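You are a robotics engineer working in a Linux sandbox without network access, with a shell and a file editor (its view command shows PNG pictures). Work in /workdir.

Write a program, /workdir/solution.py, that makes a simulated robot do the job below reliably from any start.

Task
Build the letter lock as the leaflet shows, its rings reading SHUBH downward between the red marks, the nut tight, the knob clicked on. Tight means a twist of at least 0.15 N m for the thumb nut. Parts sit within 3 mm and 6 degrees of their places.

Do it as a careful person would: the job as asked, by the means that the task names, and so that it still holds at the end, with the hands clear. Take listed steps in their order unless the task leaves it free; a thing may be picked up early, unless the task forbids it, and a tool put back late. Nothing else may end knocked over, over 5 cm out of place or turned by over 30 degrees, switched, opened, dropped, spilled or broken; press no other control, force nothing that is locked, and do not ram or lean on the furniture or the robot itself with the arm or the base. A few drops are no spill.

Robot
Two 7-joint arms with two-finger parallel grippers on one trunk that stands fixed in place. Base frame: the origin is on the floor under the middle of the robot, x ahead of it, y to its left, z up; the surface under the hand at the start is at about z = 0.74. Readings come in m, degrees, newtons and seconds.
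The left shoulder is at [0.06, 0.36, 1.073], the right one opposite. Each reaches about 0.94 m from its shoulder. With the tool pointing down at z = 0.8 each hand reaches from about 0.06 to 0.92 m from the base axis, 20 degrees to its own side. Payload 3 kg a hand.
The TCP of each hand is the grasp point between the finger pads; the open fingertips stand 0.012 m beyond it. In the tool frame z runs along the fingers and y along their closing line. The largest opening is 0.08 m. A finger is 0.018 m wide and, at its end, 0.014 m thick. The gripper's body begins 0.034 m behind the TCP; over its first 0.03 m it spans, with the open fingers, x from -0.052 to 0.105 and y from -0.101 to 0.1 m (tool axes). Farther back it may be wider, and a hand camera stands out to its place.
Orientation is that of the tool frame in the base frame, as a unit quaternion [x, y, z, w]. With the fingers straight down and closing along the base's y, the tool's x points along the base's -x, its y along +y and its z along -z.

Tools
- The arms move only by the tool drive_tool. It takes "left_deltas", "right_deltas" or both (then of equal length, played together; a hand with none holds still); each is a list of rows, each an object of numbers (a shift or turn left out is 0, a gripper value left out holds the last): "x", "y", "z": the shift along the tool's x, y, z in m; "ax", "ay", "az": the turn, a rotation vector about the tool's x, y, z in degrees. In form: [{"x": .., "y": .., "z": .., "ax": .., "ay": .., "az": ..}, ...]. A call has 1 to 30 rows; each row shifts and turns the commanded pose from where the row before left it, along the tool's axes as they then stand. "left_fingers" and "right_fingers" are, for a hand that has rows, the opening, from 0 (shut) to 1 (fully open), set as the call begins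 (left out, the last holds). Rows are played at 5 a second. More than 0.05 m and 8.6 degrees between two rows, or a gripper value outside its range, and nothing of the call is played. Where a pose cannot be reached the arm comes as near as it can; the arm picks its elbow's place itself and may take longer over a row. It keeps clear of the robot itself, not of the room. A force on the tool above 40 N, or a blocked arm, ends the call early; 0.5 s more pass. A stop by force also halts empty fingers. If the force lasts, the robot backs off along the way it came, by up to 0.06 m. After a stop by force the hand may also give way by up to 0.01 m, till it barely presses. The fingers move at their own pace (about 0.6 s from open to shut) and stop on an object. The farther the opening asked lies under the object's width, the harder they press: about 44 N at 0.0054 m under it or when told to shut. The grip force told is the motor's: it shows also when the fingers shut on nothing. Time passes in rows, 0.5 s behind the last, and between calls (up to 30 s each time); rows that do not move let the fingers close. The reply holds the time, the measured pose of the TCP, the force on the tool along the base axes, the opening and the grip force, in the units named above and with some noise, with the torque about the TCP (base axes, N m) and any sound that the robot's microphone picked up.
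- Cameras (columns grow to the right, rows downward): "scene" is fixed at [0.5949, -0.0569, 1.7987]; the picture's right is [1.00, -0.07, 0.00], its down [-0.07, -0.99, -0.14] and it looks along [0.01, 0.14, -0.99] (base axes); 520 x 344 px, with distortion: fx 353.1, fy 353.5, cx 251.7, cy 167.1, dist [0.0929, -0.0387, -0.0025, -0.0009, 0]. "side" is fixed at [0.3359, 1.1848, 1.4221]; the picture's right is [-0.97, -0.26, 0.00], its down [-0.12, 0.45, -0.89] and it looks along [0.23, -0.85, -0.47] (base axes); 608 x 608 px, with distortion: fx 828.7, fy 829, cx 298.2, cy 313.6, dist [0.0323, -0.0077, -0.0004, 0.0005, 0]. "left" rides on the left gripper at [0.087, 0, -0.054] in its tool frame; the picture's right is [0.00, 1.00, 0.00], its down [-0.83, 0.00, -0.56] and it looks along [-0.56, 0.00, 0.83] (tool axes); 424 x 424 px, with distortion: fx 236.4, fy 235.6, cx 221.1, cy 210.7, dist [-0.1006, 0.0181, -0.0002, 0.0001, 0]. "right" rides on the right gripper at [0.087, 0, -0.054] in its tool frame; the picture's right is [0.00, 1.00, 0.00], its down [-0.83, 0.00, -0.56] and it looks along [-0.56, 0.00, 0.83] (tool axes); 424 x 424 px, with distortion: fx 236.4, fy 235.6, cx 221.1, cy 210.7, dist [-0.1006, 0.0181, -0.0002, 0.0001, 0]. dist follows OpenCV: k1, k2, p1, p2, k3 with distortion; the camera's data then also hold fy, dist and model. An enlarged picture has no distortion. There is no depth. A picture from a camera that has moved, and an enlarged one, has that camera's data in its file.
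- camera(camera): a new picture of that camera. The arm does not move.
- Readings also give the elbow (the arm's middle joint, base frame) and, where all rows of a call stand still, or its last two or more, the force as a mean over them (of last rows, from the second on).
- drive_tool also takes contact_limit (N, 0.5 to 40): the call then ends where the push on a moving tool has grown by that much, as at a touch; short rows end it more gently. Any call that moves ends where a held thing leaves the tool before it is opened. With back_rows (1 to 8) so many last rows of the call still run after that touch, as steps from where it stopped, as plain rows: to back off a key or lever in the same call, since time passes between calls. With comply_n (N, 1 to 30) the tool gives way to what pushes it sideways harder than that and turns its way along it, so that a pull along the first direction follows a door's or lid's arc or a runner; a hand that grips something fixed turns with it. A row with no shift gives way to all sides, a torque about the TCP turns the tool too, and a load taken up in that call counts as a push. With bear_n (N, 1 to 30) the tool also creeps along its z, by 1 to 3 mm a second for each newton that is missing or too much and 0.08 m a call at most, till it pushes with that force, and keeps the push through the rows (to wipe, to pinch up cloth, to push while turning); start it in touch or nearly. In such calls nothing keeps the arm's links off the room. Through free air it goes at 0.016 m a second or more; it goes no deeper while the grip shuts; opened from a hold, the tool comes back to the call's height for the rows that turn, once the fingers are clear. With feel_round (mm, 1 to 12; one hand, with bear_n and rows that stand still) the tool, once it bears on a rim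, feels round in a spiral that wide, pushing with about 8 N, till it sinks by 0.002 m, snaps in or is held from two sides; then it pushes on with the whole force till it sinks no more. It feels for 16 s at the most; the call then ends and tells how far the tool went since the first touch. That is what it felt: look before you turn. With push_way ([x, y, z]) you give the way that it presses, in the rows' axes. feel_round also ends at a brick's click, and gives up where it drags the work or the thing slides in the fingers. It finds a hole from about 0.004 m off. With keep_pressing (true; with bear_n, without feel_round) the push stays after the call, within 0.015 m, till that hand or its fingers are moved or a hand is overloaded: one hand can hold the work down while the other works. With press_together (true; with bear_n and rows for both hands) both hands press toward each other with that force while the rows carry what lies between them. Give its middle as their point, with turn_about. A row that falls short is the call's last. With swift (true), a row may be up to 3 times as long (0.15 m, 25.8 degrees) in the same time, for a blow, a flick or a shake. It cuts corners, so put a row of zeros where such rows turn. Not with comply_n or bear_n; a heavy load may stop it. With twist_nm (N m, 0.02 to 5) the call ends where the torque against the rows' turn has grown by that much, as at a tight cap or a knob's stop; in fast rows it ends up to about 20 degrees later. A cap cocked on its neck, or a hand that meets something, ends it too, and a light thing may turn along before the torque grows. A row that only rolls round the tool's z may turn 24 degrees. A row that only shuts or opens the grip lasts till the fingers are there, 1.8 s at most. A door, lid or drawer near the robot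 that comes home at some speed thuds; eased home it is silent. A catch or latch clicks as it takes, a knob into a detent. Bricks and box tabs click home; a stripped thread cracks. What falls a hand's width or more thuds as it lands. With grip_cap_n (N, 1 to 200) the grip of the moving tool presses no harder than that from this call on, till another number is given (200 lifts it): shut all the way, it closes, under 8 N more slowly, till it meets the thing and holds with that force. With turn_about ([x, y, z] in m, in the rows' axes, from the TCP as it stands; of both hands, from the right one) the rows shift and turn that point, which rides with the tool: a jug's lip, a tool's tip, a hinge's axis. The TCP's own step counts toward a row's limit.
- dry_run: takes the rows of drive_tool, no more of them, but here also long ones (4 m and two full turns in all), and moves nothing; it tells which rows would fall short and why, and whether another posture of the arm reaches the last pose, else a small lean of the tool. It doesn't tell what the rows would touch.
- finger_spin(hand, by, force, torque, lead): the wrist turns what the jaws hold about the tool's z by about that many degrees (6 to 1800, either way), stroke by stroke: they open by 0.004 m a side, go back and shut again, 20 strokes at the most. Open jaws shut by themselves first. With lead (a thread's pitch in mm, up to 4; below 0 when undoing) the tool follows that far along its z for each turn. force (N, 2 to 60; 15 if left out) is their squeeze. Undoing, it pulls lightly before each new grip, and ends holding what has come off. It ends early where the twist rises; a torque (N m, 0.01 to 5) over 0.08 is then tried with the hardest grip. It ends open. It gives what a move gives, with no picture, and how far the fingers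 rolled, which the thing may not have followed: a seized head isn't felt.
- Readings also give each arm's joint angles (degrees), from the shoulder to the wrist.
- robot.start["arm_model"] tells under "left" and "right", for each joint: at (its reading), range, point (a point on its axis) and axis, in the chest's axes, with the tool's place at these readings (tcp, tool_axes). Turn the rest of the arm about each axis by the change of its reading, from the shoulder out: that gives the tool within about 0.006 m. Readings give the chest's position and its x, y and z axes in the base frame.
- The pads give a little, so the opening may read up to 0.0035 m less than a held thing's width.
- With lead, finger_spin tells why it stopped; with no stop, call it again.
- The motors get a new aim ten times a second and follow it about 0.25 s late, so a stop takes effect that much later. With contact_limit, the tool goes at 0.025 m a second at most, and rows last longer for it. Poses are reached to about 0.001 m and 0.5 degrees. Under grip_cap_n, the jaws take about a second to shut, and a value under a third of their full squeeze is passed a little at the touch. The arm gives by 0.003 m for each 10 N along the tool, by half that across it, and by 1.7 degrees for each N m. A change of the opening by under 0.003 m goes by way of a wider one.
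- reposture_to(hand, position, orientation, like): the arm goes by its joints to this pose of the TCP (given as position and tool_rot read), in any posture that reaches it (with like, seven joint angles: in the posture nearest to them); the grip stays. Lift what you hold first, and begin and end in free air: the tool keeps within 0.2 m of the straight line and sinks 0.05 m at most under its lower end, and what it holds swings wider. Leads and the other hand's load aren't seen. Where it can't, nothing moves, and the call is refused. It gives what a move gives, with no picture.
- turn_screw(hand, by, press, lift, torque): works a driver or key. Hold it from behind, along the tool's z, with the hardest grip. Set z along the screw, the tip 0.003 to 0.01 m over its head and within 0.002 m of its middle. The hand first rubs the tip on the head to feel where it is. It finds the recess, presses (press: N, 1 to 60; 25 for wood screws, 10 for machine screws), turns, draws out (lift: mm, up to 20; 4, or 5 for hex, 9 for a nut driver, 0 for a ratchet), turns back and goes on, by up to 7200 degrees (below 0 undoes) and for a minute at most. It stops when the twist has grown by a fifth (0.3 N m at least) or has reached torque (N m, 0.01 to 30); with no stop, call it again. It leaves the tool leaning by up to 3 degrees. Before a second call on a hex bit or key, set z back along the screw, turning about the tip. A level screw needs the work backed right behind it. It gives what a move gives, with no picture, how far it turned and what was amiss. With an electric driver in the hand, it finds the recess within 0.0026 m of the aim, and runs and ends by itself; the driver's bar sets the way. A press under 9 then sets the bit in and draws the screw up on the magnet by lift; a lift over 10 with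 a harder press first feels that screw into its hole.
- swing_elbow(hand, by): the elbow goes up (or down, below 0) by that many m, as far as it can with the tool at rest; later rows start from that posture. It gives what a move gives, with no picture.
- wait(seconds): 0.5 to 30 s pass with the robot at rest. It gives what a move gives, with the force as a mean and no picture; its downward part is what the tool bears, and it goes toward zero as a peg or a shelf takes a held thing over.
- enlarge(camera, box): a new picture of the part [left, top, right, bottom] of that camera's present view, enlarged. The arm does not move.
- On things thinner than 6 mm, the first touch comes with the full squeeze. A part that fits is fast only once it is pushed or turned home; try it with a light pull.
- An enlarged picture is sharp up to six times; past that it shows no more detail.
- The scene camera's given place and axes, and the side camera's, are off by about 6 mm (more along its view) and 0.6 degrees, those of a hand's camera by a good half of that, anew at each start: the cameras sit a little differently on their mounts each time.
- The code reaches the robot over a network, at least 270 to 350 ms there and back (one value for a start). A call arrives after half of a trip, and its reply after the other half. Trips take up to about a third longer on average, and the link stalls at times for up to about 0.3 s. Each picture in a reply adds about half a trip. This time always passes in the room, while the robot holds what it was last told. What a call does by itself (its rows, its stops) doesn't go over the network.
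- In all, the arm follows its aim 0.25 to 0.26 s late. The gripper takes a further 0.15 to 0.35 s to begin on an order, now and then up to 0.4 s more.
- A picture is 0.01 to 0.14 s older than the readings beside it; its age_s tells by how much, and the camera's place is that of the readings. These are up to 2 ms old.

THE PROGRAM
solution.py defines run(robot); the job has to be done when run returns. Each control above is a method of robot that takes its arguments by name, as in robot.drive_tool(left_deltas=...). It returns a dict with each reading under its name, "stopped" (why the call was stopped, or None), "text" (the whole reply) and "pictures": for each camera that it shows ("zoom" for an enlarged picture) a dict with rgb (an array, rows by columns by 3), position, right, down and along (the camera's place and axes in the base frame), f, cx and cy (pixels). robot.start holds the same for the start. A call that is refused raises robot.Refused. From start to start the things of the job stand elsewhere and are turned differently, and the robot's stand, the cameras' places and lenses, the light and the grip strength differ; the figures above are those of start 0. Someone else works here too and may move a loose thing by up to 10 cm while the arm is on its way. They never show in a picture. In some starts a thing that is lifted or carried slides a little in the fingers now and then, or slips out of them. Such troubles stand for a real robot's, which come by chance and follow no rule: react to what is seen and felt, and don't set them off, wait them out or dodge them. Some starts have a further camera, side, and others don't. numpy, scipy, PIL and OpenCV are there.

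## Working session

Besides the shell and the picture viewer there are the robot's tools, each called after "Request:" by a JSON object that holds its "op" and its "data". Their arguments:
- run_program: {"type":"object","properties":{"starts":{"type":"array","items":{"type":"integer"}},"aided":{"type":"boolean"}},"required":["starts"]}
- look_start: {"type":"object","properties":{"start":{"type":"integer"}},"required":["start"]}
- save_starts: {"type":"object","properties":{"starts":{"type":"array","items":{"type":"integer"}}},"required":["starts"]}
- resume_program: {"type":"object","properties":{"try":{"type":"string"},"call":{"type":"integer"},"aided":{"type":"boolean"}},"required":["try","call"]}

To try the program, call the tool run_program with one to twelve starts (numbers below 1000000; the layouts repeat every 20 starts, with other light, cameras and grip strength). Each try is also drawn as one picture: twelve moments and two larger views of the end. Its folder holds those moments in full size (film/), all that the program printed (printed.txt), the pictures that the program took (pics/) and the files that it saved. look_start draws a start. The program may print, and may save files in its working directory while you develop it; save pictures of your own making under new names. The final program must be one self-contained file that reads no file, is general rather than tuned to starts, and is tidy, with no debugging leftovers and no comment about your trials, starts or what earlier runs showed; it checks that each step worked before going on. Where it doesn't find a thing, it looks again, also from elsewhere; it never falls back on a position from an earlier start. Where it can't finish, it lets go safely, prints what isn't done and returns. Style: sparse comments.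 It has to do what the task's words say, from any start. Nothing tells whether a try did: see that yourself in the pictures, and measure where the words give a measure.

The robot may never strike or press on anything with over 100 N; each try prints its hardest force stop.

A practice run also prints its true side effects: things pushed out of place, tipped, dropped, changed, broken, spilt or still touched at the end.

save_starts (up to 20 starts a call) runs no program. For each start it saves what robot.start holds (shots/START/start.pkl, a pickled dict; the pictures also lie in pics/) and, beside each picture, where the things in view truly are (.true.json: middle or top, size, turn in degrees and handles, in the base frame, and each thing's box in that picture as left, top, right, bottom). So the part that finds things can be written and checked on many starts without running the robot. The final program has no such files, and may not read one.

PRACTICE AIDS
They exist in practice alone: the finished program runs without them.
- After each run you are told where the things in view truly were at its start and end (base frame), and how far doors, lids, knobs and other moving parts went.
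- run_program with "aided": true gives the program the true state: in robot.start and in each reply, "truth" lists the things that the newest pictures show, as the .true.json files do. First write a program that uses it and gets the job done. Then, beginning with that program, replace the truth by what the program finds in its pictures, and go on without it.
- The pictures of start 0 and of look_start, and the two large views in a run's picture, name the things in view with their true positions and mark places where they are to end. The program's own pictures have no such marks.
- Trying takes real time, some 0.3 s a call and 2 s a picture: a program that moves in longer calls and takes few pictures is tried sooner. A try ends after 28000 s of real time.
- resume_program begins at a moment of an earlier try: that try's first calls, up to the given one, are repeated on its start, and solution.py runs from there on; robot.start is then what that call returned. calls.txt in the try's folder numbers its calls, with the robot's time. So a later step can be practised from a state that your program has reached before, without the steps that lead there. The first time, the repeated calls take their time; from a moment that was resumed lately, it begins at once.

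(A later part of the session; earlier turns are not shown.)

View /workdir/v/m.png

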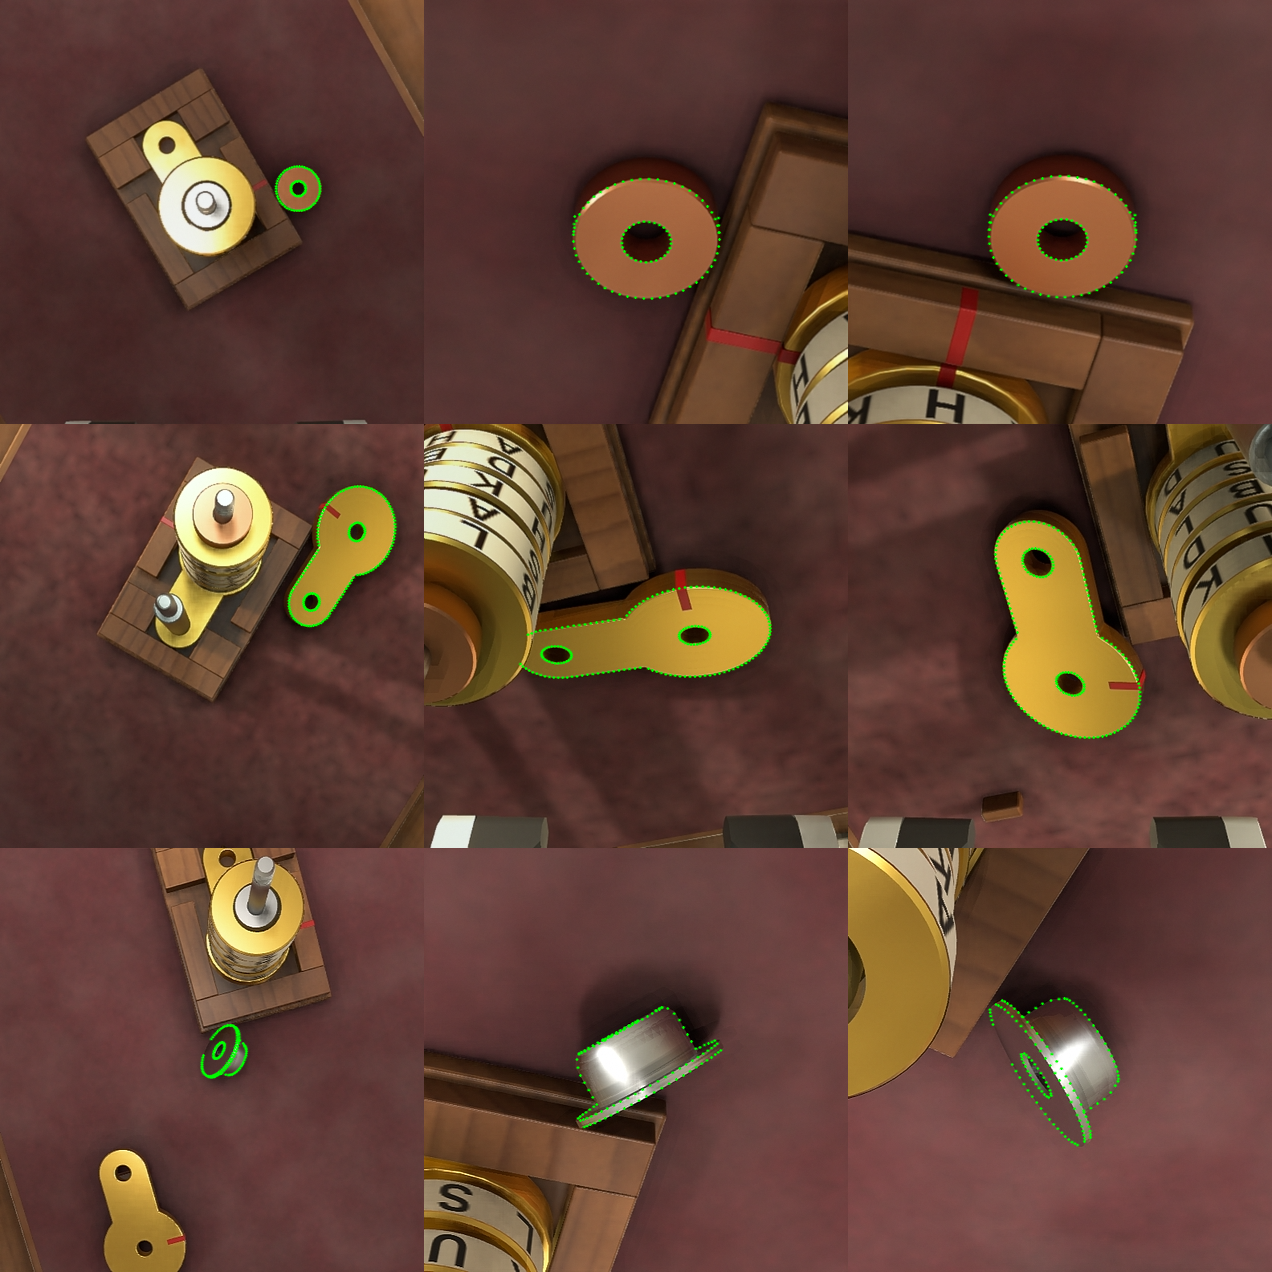

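```bash
cd /workdir; wc -l src/*; ls runs | tail -30
```

```text
  130 src/a_geometry.py
  276 src/b_vision.py
  255 src/bb_parts.py
  224 src/c_arm.py
  145 src/d_bench.py
  165 src/dd_plan.py
  509 src/e_job.py
 1704 total
013_start13
013_start14
014_start0
014_start10
014_start19
014_start2
014_start3
014_start8
015_start13
015_start15
015_start16
015_start18
015_start21
015_start23
015_start31
015_start32
015_start34
015_start37
016_start40
016_start41
016_start43
016_start45
016_start46
016_start47
016_start49
016_start52
016_start53
016_start54
016_start55
016_start58
```

```bash
cd /workdir; cat src/a_geometry.py src/b_vision.py
```

```text
"""Builds the five-ring letter lock with both arms, guided by the hand cameras and by touch."""
import contextlib
import itertools

import cv2
import numpy as np
from scipy.optimize import least_squares
from scipy.spatial.transform import Rotation

MM = 0.001
UP = np.array([0.0, 0.0, 1.0])
TABLE_Z = 0.74
MAT_THICKNESS = 0.0185
MAT_RIM = 0.006
CLEARANCE = 0.125  # above the mat, the hands pass over everything
MAX_OPENING = 0.08
SPARE = 0.012  # how much wider than a part the fingers open


class Trouble(Exception):
    """A step did not work out."""


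class OutOfReach(Trouble):
    """The robot did not accept a call, or could not get to a place."""


def turn(axis, degrees):
    return Rotation.from_euler(axis, degrees, degrees=True).as_matrix()


def pose(place=(0, 0, 0), axes=np.eye(3)):
    frame = np.eye(4)
    frame[:3, :3], frame[:3, 3] = axes, place
    return frame


def shifted(frame, by):
    return pose(frame[:3, 3] + by, frame[:3, :3])


def apply(frame, points):
    return np.asarray(points) @ frame[:3, :3].T + frame[:3, 3]


def unit(v):
    return v / np.linalg.norm(v, axis=-1, keepdims=True)


def wrap(degrees):
    return (degrees + 180) % 360 - 180


def bearing(v):
    return np.degrees(np.arctan2(v[1], v[0]))


def angle_between(a, b):
    return np.degrees(np.arccos(np.clip(np.sum(unit(a) * unit(b), axis=-1), -1, 1)))


def gap(a, b):
    return float(np.hypot(a[0] - b[0], a[1] - b[1]))


def rotation_vector(axes):
    return Rotation.from_matrix(axes).as_rotvec(degrees=True)


def rotation(vector):
    return Rotation.from_rotvec(vector, degrees=True).as_matrix()


def tool_axes(yaw, lean):
    """Fingers down, then leaned toward the camera's side and turned about the vertical."""
    return turn("z", yaw) @ turn("y", 180 + lean)


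def circle(radius, height, count, start=0.0, end=360.0):
    a = np.radians(start + (end - start) * (np.arange(count) + 0.5) / count)
    return np.c_[radius * np.cos(a), radius * np.sin(a), np.full(count, height)]


def spiral(count):
    """Points spread evenly outward from the origin, about 1.8 apart."""
    index = np.arange(count)
    return np.sqrt(index)[:, None] * np.c_[np.cos(2.4 * index), np.sin(2.4 * index), 0 * index]


def screened(points, eye, columns):
    """Which points the eye cannot see for upright columns, given as rows of x, y, top and radius."""
    way, to_axis = (eye - points)[:, None], columns[:, :2] - points[:, None, :2]
    square = np.sum(way[..., :2] ** 2, axis=2) + 1e-9
    nearest = np.sum(to_axis * way[..., :2], axis=2) / square
    inside = (columns[:, 3] ** 2 - np.sum(to_axis ** 2, axis=2)) / square + nearest ** 2
    entry = nearest - np.sqrt(np.maximum(inside, 0))
    return ((inside > 0) & (entry > 0) & (points[:, 2:] + entry * way[..., 2] < columns[:, 2])).any(axis=1)


def hand_boxes(opening):
    """Lower and upper corners of the boxes that cover a hand, in the tool frame."""
    w = opening / 2 / MM
    boxes = [[(-9, w, -6), (9, w + 14, 12)], [(-9, -w - 14, -6), (9, -w, 12)],
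             [(-10, w + 8, -34), (10, w + 25, -6)], [(-10, -w - 25, -34), (10, -w - 8, -6)],
             [(-18, -102, -55), (18, 102, -34)], [(-27, -102, -117), (27, 102, -55)],
             [(-52, -17, -84), (-29, 17, -47)], [(77, -14, -83), (109, 14, -49)],
             [(27, -6, -98), (80, 6, -72)], [(-45, -90, -215), (45, 90, -110)]]
    return np.array(boxes) * MM


def fingertips(opening):
    return box_corners(hand_boxes(opening)[:2])


def box_points(boxes, step=0.006):
    return np.vstack([np.array(np.meshgrid(*(np.linspace(a, b, int((b - a) / step) + 2) for a, b in zip(*box))))
                      .reshape(3, -1).T for box in boxes])


def box_corners(boxes):
    pick = np.array([(i, j, k) for i in (0, 1) for j in (0, 1) for k in (0, 1)])
    return boxes[:, pick, [0, 1, 2]].reshape(-1, 3)


def box_distance(boxes, points):
    """Distance of each point from each box, as an array of boxes by points."""
    outside = np.maximum(boxes[:, None, 0] - points, points - boxes[:, None, 1])
    return np.linalg.norm(np.maximum(outside, 0), axis=2) + np.minimum(outside.max(axis=2), 0)


class Picture:
    """An enlarged hand-camera picture, with the camera's pose corrected for its mounting."""

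    def __init__(self, data, mounting, columns):
        self.rgb, self.columns = data["rgb"], columns
        self.focal, self.centre = data["f"], np.array([data["cx"], data["cy"]])
        axes = Rotation.from_matrix(np.c_[data["right"], data["down"], data["along"]]).as_matrix()
        self.nominal = pose(data["position"], axes)
        self.mount(mounting)
        smooth = cv2.GaussianBlur(np.sqrt(self.rgb.astype(np.float32)) * 16, (0, 0), 1.0)
        self.gx, self.gy = cv2.Sobel(smooth, -1, 1, 0) / 8, cv2.Sobel(smooth, -1, 0, 1) / 8
        xx, xy, yy = (self.gx ** 2).sum(2), (self.gx * self.gy).sum(2), (self.gy ** 2).sum(2)
        self.floor = max(1.5, 2.5 * float(np.sqrt(np.median(xx + yy))))
        self.grain = np.dstack([xx - yy, 2 * xy]) / (xx + yy + self.floor ** 2)[..., None]

    def mount(self, mounting):
        self.frame = self.nominal @ mounting
        self.eye = self.frame[:3, 3]

    def project(self, points):
        local = (points - self.eye) @ self.frame[:3, :3]
        return self.focal * local[..., :2] / local[..., 2:] + self.centre

    def ground(self, pixels, z):
        flat = (np.asarray(pixels) - self.centre) / self.focal
        rays = np.concatenate([flat, np.ones_like(flat[..., :1])], axis=-1) @ self.frame[:3, :3].T
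        return self.eye + rays * (z - self.eye[2]) / rays[..., 2:]

    def shows(self, pixels, margin=2):
        return np.all((pixels > margin) & (pixels < np.array(self.rgb.shape[1::-1]) - 1 - margin), axis=-1)

    def hides(self, points):
        return screened(points, self.eye, self.columns)

    @staticmethod
    def sample(image, pixels):
        return cv2.remap(image, pixels.astype(np.float32), None, cv2.INTER_LINEAR)

    def colour(self, points):
        return np.median(self.sample(self.rgb, self.project(points)[None])[0], axis=0)

    def trace(self, frame, edges):
        """Pixels and image normals of a shape's edge points."""
        points, tangents = edges[:, :3], edges[:, 3:6]
        pixels = self.project(apply(frame, points))
        along = unit(self.project(apply(frame, points + 1e-4 * tangents)) - pixels)
        return pixels, np.c_[-along[:, 1], along[:, 0]]

    def support(self, pixels, normals, slack):
        """For each point, how clearly an edge of the right direction runs within slack pixels of it (0 to 1)."""
        found, strength = self.nearest_edges(pixels, normals, 2 * slack)
        aligned = np.sum(self.sample(self.grain, found[None])[0] * doubled(normals), axis=1)
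        near = np.exp(-np.sum((found - pixels) ** 2, axis=1) / (2 * slack ** 2))
        return np.maximum(aligned, 0) * np.sqrt(strength) * near

    def match(self, pixels, normals, reach):
        """Edge support of a traced shape for each shift of up to reach pixels."""
        low = np.floor(pixels.min(axis=0)).astype(int)
        spots = np.round(pixels - low).astype(int)
        size = spots.max(axis=0) + 1
        template = np.zeros((size[1], size[0], 2), np.float32)
        np.add.at(template, (spots[:, 1], spots[:, 0]), doubled(normals))
        offset = np.float32([[1, 0, reach - low[0]], [0, 1, reach - low[1]]])
        window = cv2.warpAffine(self.grain, offset, tuple(int(v) for v in size + 2 * reach))
        return cv2.matchTemplate(cv2.GaussianBlur(window, (0, 0), 0.8), template, cv2.TM_CCORR) / len(pixels)

    def nearest_edges(self, pixels, normals, reach):
        steps = np.arange(-reach - 1, reach + 1.01, 0.25)
        line = pixels[:, None] + steps[:, None] * normals[:, None]
        slope = np.linalg.norm(self.sample(self.gx, line) * normals[:, 0, None, None]
                               + self.sample(self.gy, line) * normals[:, 1, None, None], axis=2)
        slope = cv2.GaussianBlur(slope, (9, 1), 2.0)
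        peaks = np.zeros_like(slope)
        peaks[:, 1:-1] = slope[:, 1:-1] * ((slope[:, 1:-1] >= slope[:, 2:]) & (slope[:, 1:-1] > slope[:, :-2]))
        best = (peaks * np.exp(-(steps / reach) ** 2)).argmax(axis=1)
        strength = peaks[np.arange(len(best)), best] ** 2
        return pixels + steps[best, None] * normals, strength / (strength + 4 * self.floor ** 2)


def doubled(normals):
    return np.c_[normals[:, 0] ** 2 - normals[:, 1] ** 2, 2 * normals[:, 0] * normals[:, 1]]


def arc(radius, height, sharpness, x=0.0, start=0.0, end=360.0):
    points = circle(radius, height, int((16 + 3 * radius) * (end - start) / 360), start, end)
    return np.c_[(points + [x, 0, 0]) * MM, unit(np.cross(UP, points)), np.full(len(points), sharpness)]


def line(start, end, count, sharpness=0.6):
    points = start + np.outer((np.arange(count) + 0.5) / max(count, 1), end - start)
    return np.c_[points * MM, np.tile(np.r_[unit(end - start), sharpness], (count, 1))]


class Turned:
    """A solid of revolution, from its half section in mm; corners that show as edges come with their sharpness."""

    def __init__(self, *section):
        self.section = np.array([corner[:2] for corner in section], float)
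        self.rims = [corner for corner in section if corner[2:]]
        self.radius, self.height = self.section.max(axis=0) * MM
        self.solid = np.zeros((1100, 300), np.uint8)
        cv2.fillPoly(self.solid, [np.round(self.section * 10).astype(np.int32) + [0, 20]], 1)
        self.solid = cv2.erode(self.solid, np.ones((3, 3), np.uint8))
        outline = [a + (b - a) * share for a, b in zip(self.section, self.section[1:])
                   for share in np.linspace(0, 1, int(np.linalg.norm(b - a) / 6) + 2)[1:]]
        self.cloud = np.vstack([circle(r, z, int(1 + 1.2 * r)) for r, z in outline]) * MM

    def hides(self, points, eye):
        steps = np.geomspace(0.3, 60, 50)[:, None]
        way = points[:, None] / MM + unit(eye - points)[:, None] * steps
        r = np.clip(np.hypot(way[..., 0], way[..., 1]) * 10 + 0.5, 0, 299).astype(int)
        z = np.clip(way[..., 2] * 10 + 20.5, 0, 1099).astype(int)
        return self.solid[z, r].any(axis=1)

    def edges(self, eye):
        """Rows of point, tangent and sharpness for the rims and outlines that the eye sees."""
        edges = [arc(r, z, sharpness) for r, z, sharpness in self.rims]
        distance, height = np.hypot(eye[0], eye[1]) / MM + 1e-6, eye[2] / MM
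        for start, end in zip(self.section, self.section[1:]):
            dr, dz = end - start
            if dz <= 0 or abs(dz * start[0] + dr * (height - start[1])) >= dz * distance:
                continue
            half = np.degrees(np.arccos((dz * start[0] + dr * (height - start[1])) / (dz * distance)))
            count = int(np.hypot(dr, dz) * min(1, distance / abs(height - start[1] + 1e-6)) / 1.5)
            for side in (-half, half):
                axes = turn("z", bearing(eye) + side)
                edges.append(line(axes @ [start[0], 0, start[1]], axes @ [end[0], 0, end[1]], count))
        edges = np.vstack(edges)
        return edges[~self.hides(edges[:, :3], eye)]


class Plate:
    """The keyhole-shaped plate: origin under its disc, x toward the bar's hole, optionally with the spindle."""
    radius, height, span = 0.024, 0.008, 0.046

    def __init__(self, post=None):
        self.post = post
        self.top = np.vstack([arc(23.7, 8, 1, 0, 37, 323), arc(13.7, 8, 1, 46, -90, 90), arc(4.9, 8, 1, 46)]
                             + [line(np.array([20, y, 8]), np.array([46, y, 8]), 14, 1) for y in (-13.7, 13.7)]
                             + ([] if post else [arc(4.9, 8, 1)]))
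        self.cloud = np.vstack([self.top[::2, :3], self.top[::2, :3] * [1, 1, 0]]
                               + ([post.cloud + self.height * UP] if post else []))

    def edges(self, eye):
        if not self.post:
            return self.top if eye[2] > 0 else self.top * [1, 1, 0, 1, 1, 1, 1]
        foot = self.height * UP
        return np.vstack([self.top[~self.post.hides(self.top[:, :3] - foot, eye - foot)],
                          self.post.edges(eye - foot) + np.r_[foot, 0, 0, 0, 0]])


SPINDLE = Turned((0, 0), (4, 0), (4, 87.3), (3, 89, 1), (0, 89))
TIP = Turned((0, 0), (4, 0), (4, 6.3, 1), (2.9, 8, 1), (0, 8))
SHAPES = {
    "base": Plate(SPINDLE),
    "plate": Plate(),
    "ring": Turned((11.3, 0, 1), (21.4, 0, 0.3), (22, 0.7), (22, 9.7), (21.4, 10.4, 0.3), (11.3, 10.4, 1)),
    "hub": Turned((5.1, 0, 1), (16, 0, 1), (16, 1.4, 1), (11, 1.4), (11, 9.4), (9.8, 12.4, 1), (4.3, 12.4, 1),
                  (4.3, 0.8)),
    "spacer": Turned((5.1, 0, 1), (12.6, 0, 0.4), (13, 0.4), (12.9, 7.5, 0.4), (12.4, 8), (4.35, 8, 1), (4.35, 0.75)),
    "nut": Turned((4.5, 0, 1), (15, 0, 1), (15, 11.5, 1), (8, 16.3), (0, 18), (0, 12), (4.5, 12)),
    "knob": Turned((4.5, 0, 1), (8.5, 0, 1), (8.5, 12, 1), (5.5, 15), (8.5, 19.5, 1), (5.5, 24.7), (0, 26.4), (0, 11),
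                   (4.5, 11)),
    "bar": Turned((0, 0), (2.5, 0, 1), (4, 1.8), (4, 7), (6.5, 7.3, 1), (6.55, 76.5), (6.25, 76.9, 1), (4.05, 77),
                  (4.05, 93.9), (2.35, 95.6, 1), (0, 95.6)),
}


def lit_edges(shape, frame, eye):
    """The edges that show from the eye, without those seen end-on or in the shadow at the very bottom."""
    eye, up = apply(np.linalg.inv(frame), eye), frame[2, :3]
    edges = shape.edges(eye)
    end_on = np.abs(np.sum(unit(edges[:, :3] - eye) * edges[:, 3:6], axis=1)) > 0.96
    return edges[(edges[:, :3] @ up > (shape.cloud @ up).min() + 0.001) & ~end_on]


def visible_edges(picture, shape, frame, hidden=None):
    edges = lit_edges(shape, frame, picture.eye)
    points = apply(frame, edges[:, :3])
    covered = picture.hides(points) | (hidden(points) if hidden else False)
    return edges[picture.shows(picture.project(points)) & ~covered]


def nudged(frame, change):
    """The frame shifted (mm) and turned about its origin (degrees), along the base axes."""
    return pose(frame[:3, 3] + change[:3] * MM, rotation(change[3:]) @ frame[:3, :3])


class EdgeMatch:
    """A shape's edge points, each paired with the nearest edge in a picture."""

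    def __init__(self, picture, edges, pixels, normals, window):
        self.picture, self.points, self.normals = picture, edges[:, :3], normals
        self.found, strength = picture.nearest_edges(pixels, normals, window)
        self.weights = strength * edges[:, 6]

    def misfit(self, frame):
        return ((self.picture.project(apply(frame, self.points)) - self.found) * self.normals).sum(1) * self.weights


def fit_shape(pictures, shape, guess, freedom, reach=0.0, hidden=None):
    """Fits a shape to the edges in the pictures and returns its frame and edge support.

    Each row of freedom is one way in which the frame may change, as large as is plausible;
    reach is how far off sideways the guess may be.
    """
    freedom = np.array(freedom, float)
    change = np.zeros(len(freedom))
    for step, window in enumerate((5, 4, 3, 2, 2)):
        frame, seen = nudged(guess, change @ freedom), []
        for picture in pictures:
            edges = visible_edges(picture, shape, frame, hidden)
            if len(edges) < 12:
                return guess, 0.0
            pixels, normals = picture.trace(frame, edges)
            if reach and step == 0:
                pixels = pixels + best_shift(picture, pixels, normals, frame, reach)
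            seen.append(EdgeMatch(picture, edges, pixels, normals, window))

        def misfit(trial):
            moved = nudged(guess, trial @ freedom)
            return np.concatenate([match.misfit(moved) for match in seen] + [trial])

        change = least_squares(misfit, change, loss="soft_l1", f_scale=0.7, max_nfev=12).x
    frame = nudged(guess, change @ freedom)
    return frame, np.mean([edge_support(picture, shape, frame, hidden) for picture in pictures])


def best_shift(picture, pixels, normals, frame, reach):
    reach = int(reach * picture.focal / np.linalg.norm(frame[:3, 3] - picture.eye)) + 1
    scores = picture.match(pixels, normals, reach)
    return np.array(np.unravel_index(scores.argmax(), scores.shape))[::-1] - reach


def edge_scores(picture, shape, frame, hidden=None):
    edges = visible_edges(picture, shape, frame, hidden)
    if len(edges) < 12:
        return np.zeros(12)
    slack = max(0.6, 0.25 * MM * picture.focal / np.linalg.norm(frame[:3, 3] - picture.eye))
    return picture.support(*picture.trace(frame, edges), slack)


def edge_support(picture, shape, frame, hidden=None):
    return float(edge_scores(picture, shape, frame, hidden).mean())


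def fit_mounting(pictures, shape, guess, mounting):
    """Finds how a camera sits on its hand from several views of one part lying still."""
    known = np.r_[mounting[:3, 3] / MM, rotation_vector(mounting[:3, :3]), 0, 0, 0]
    spread = np.array([4, 4, 8, 0.4, 0.4, 0.4, 30, 30, 10])

    def arrange(trial):
        for picture in pictures:
            picture.mount(nudged(np.eye(4), trial[:6]))
        return shifted(guess, trial[6:] * MM)

    for step, window in enumerate((5, 4, 3, 2, 2)):
        frame, seen = arrange(known), []
        for picture in pictures:
            edges = visible_edges(picture, shape, frame)
            if len(edges) < 12:
                return mounting, guess, 0.0
            pixels, normals = picture.trace(frame, edges)
            if step < 3:
                pixels = pixels + best_shift(picture, pixels, normals, frame, (0.018, 0.004, 0.002)[step])
            seen.append(EdgeMatch(picture, edges, pixels, normals, window))

        def misfit(trial):
            moved = arrange(trial)
            return np.concatenate([match.misfit(moved) for match in seen] + [3 * trial / spread])

        known = least_squares(misfit, known, loss="soft_l1", f_scale=2.0, x_scale=spread, max_nfev=25).x
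    frame = arrange(known)
    return nudged(np.eye(4), known[:6]), frame, min(edge_support(picture, shape, frame) for picture in pictures)
```

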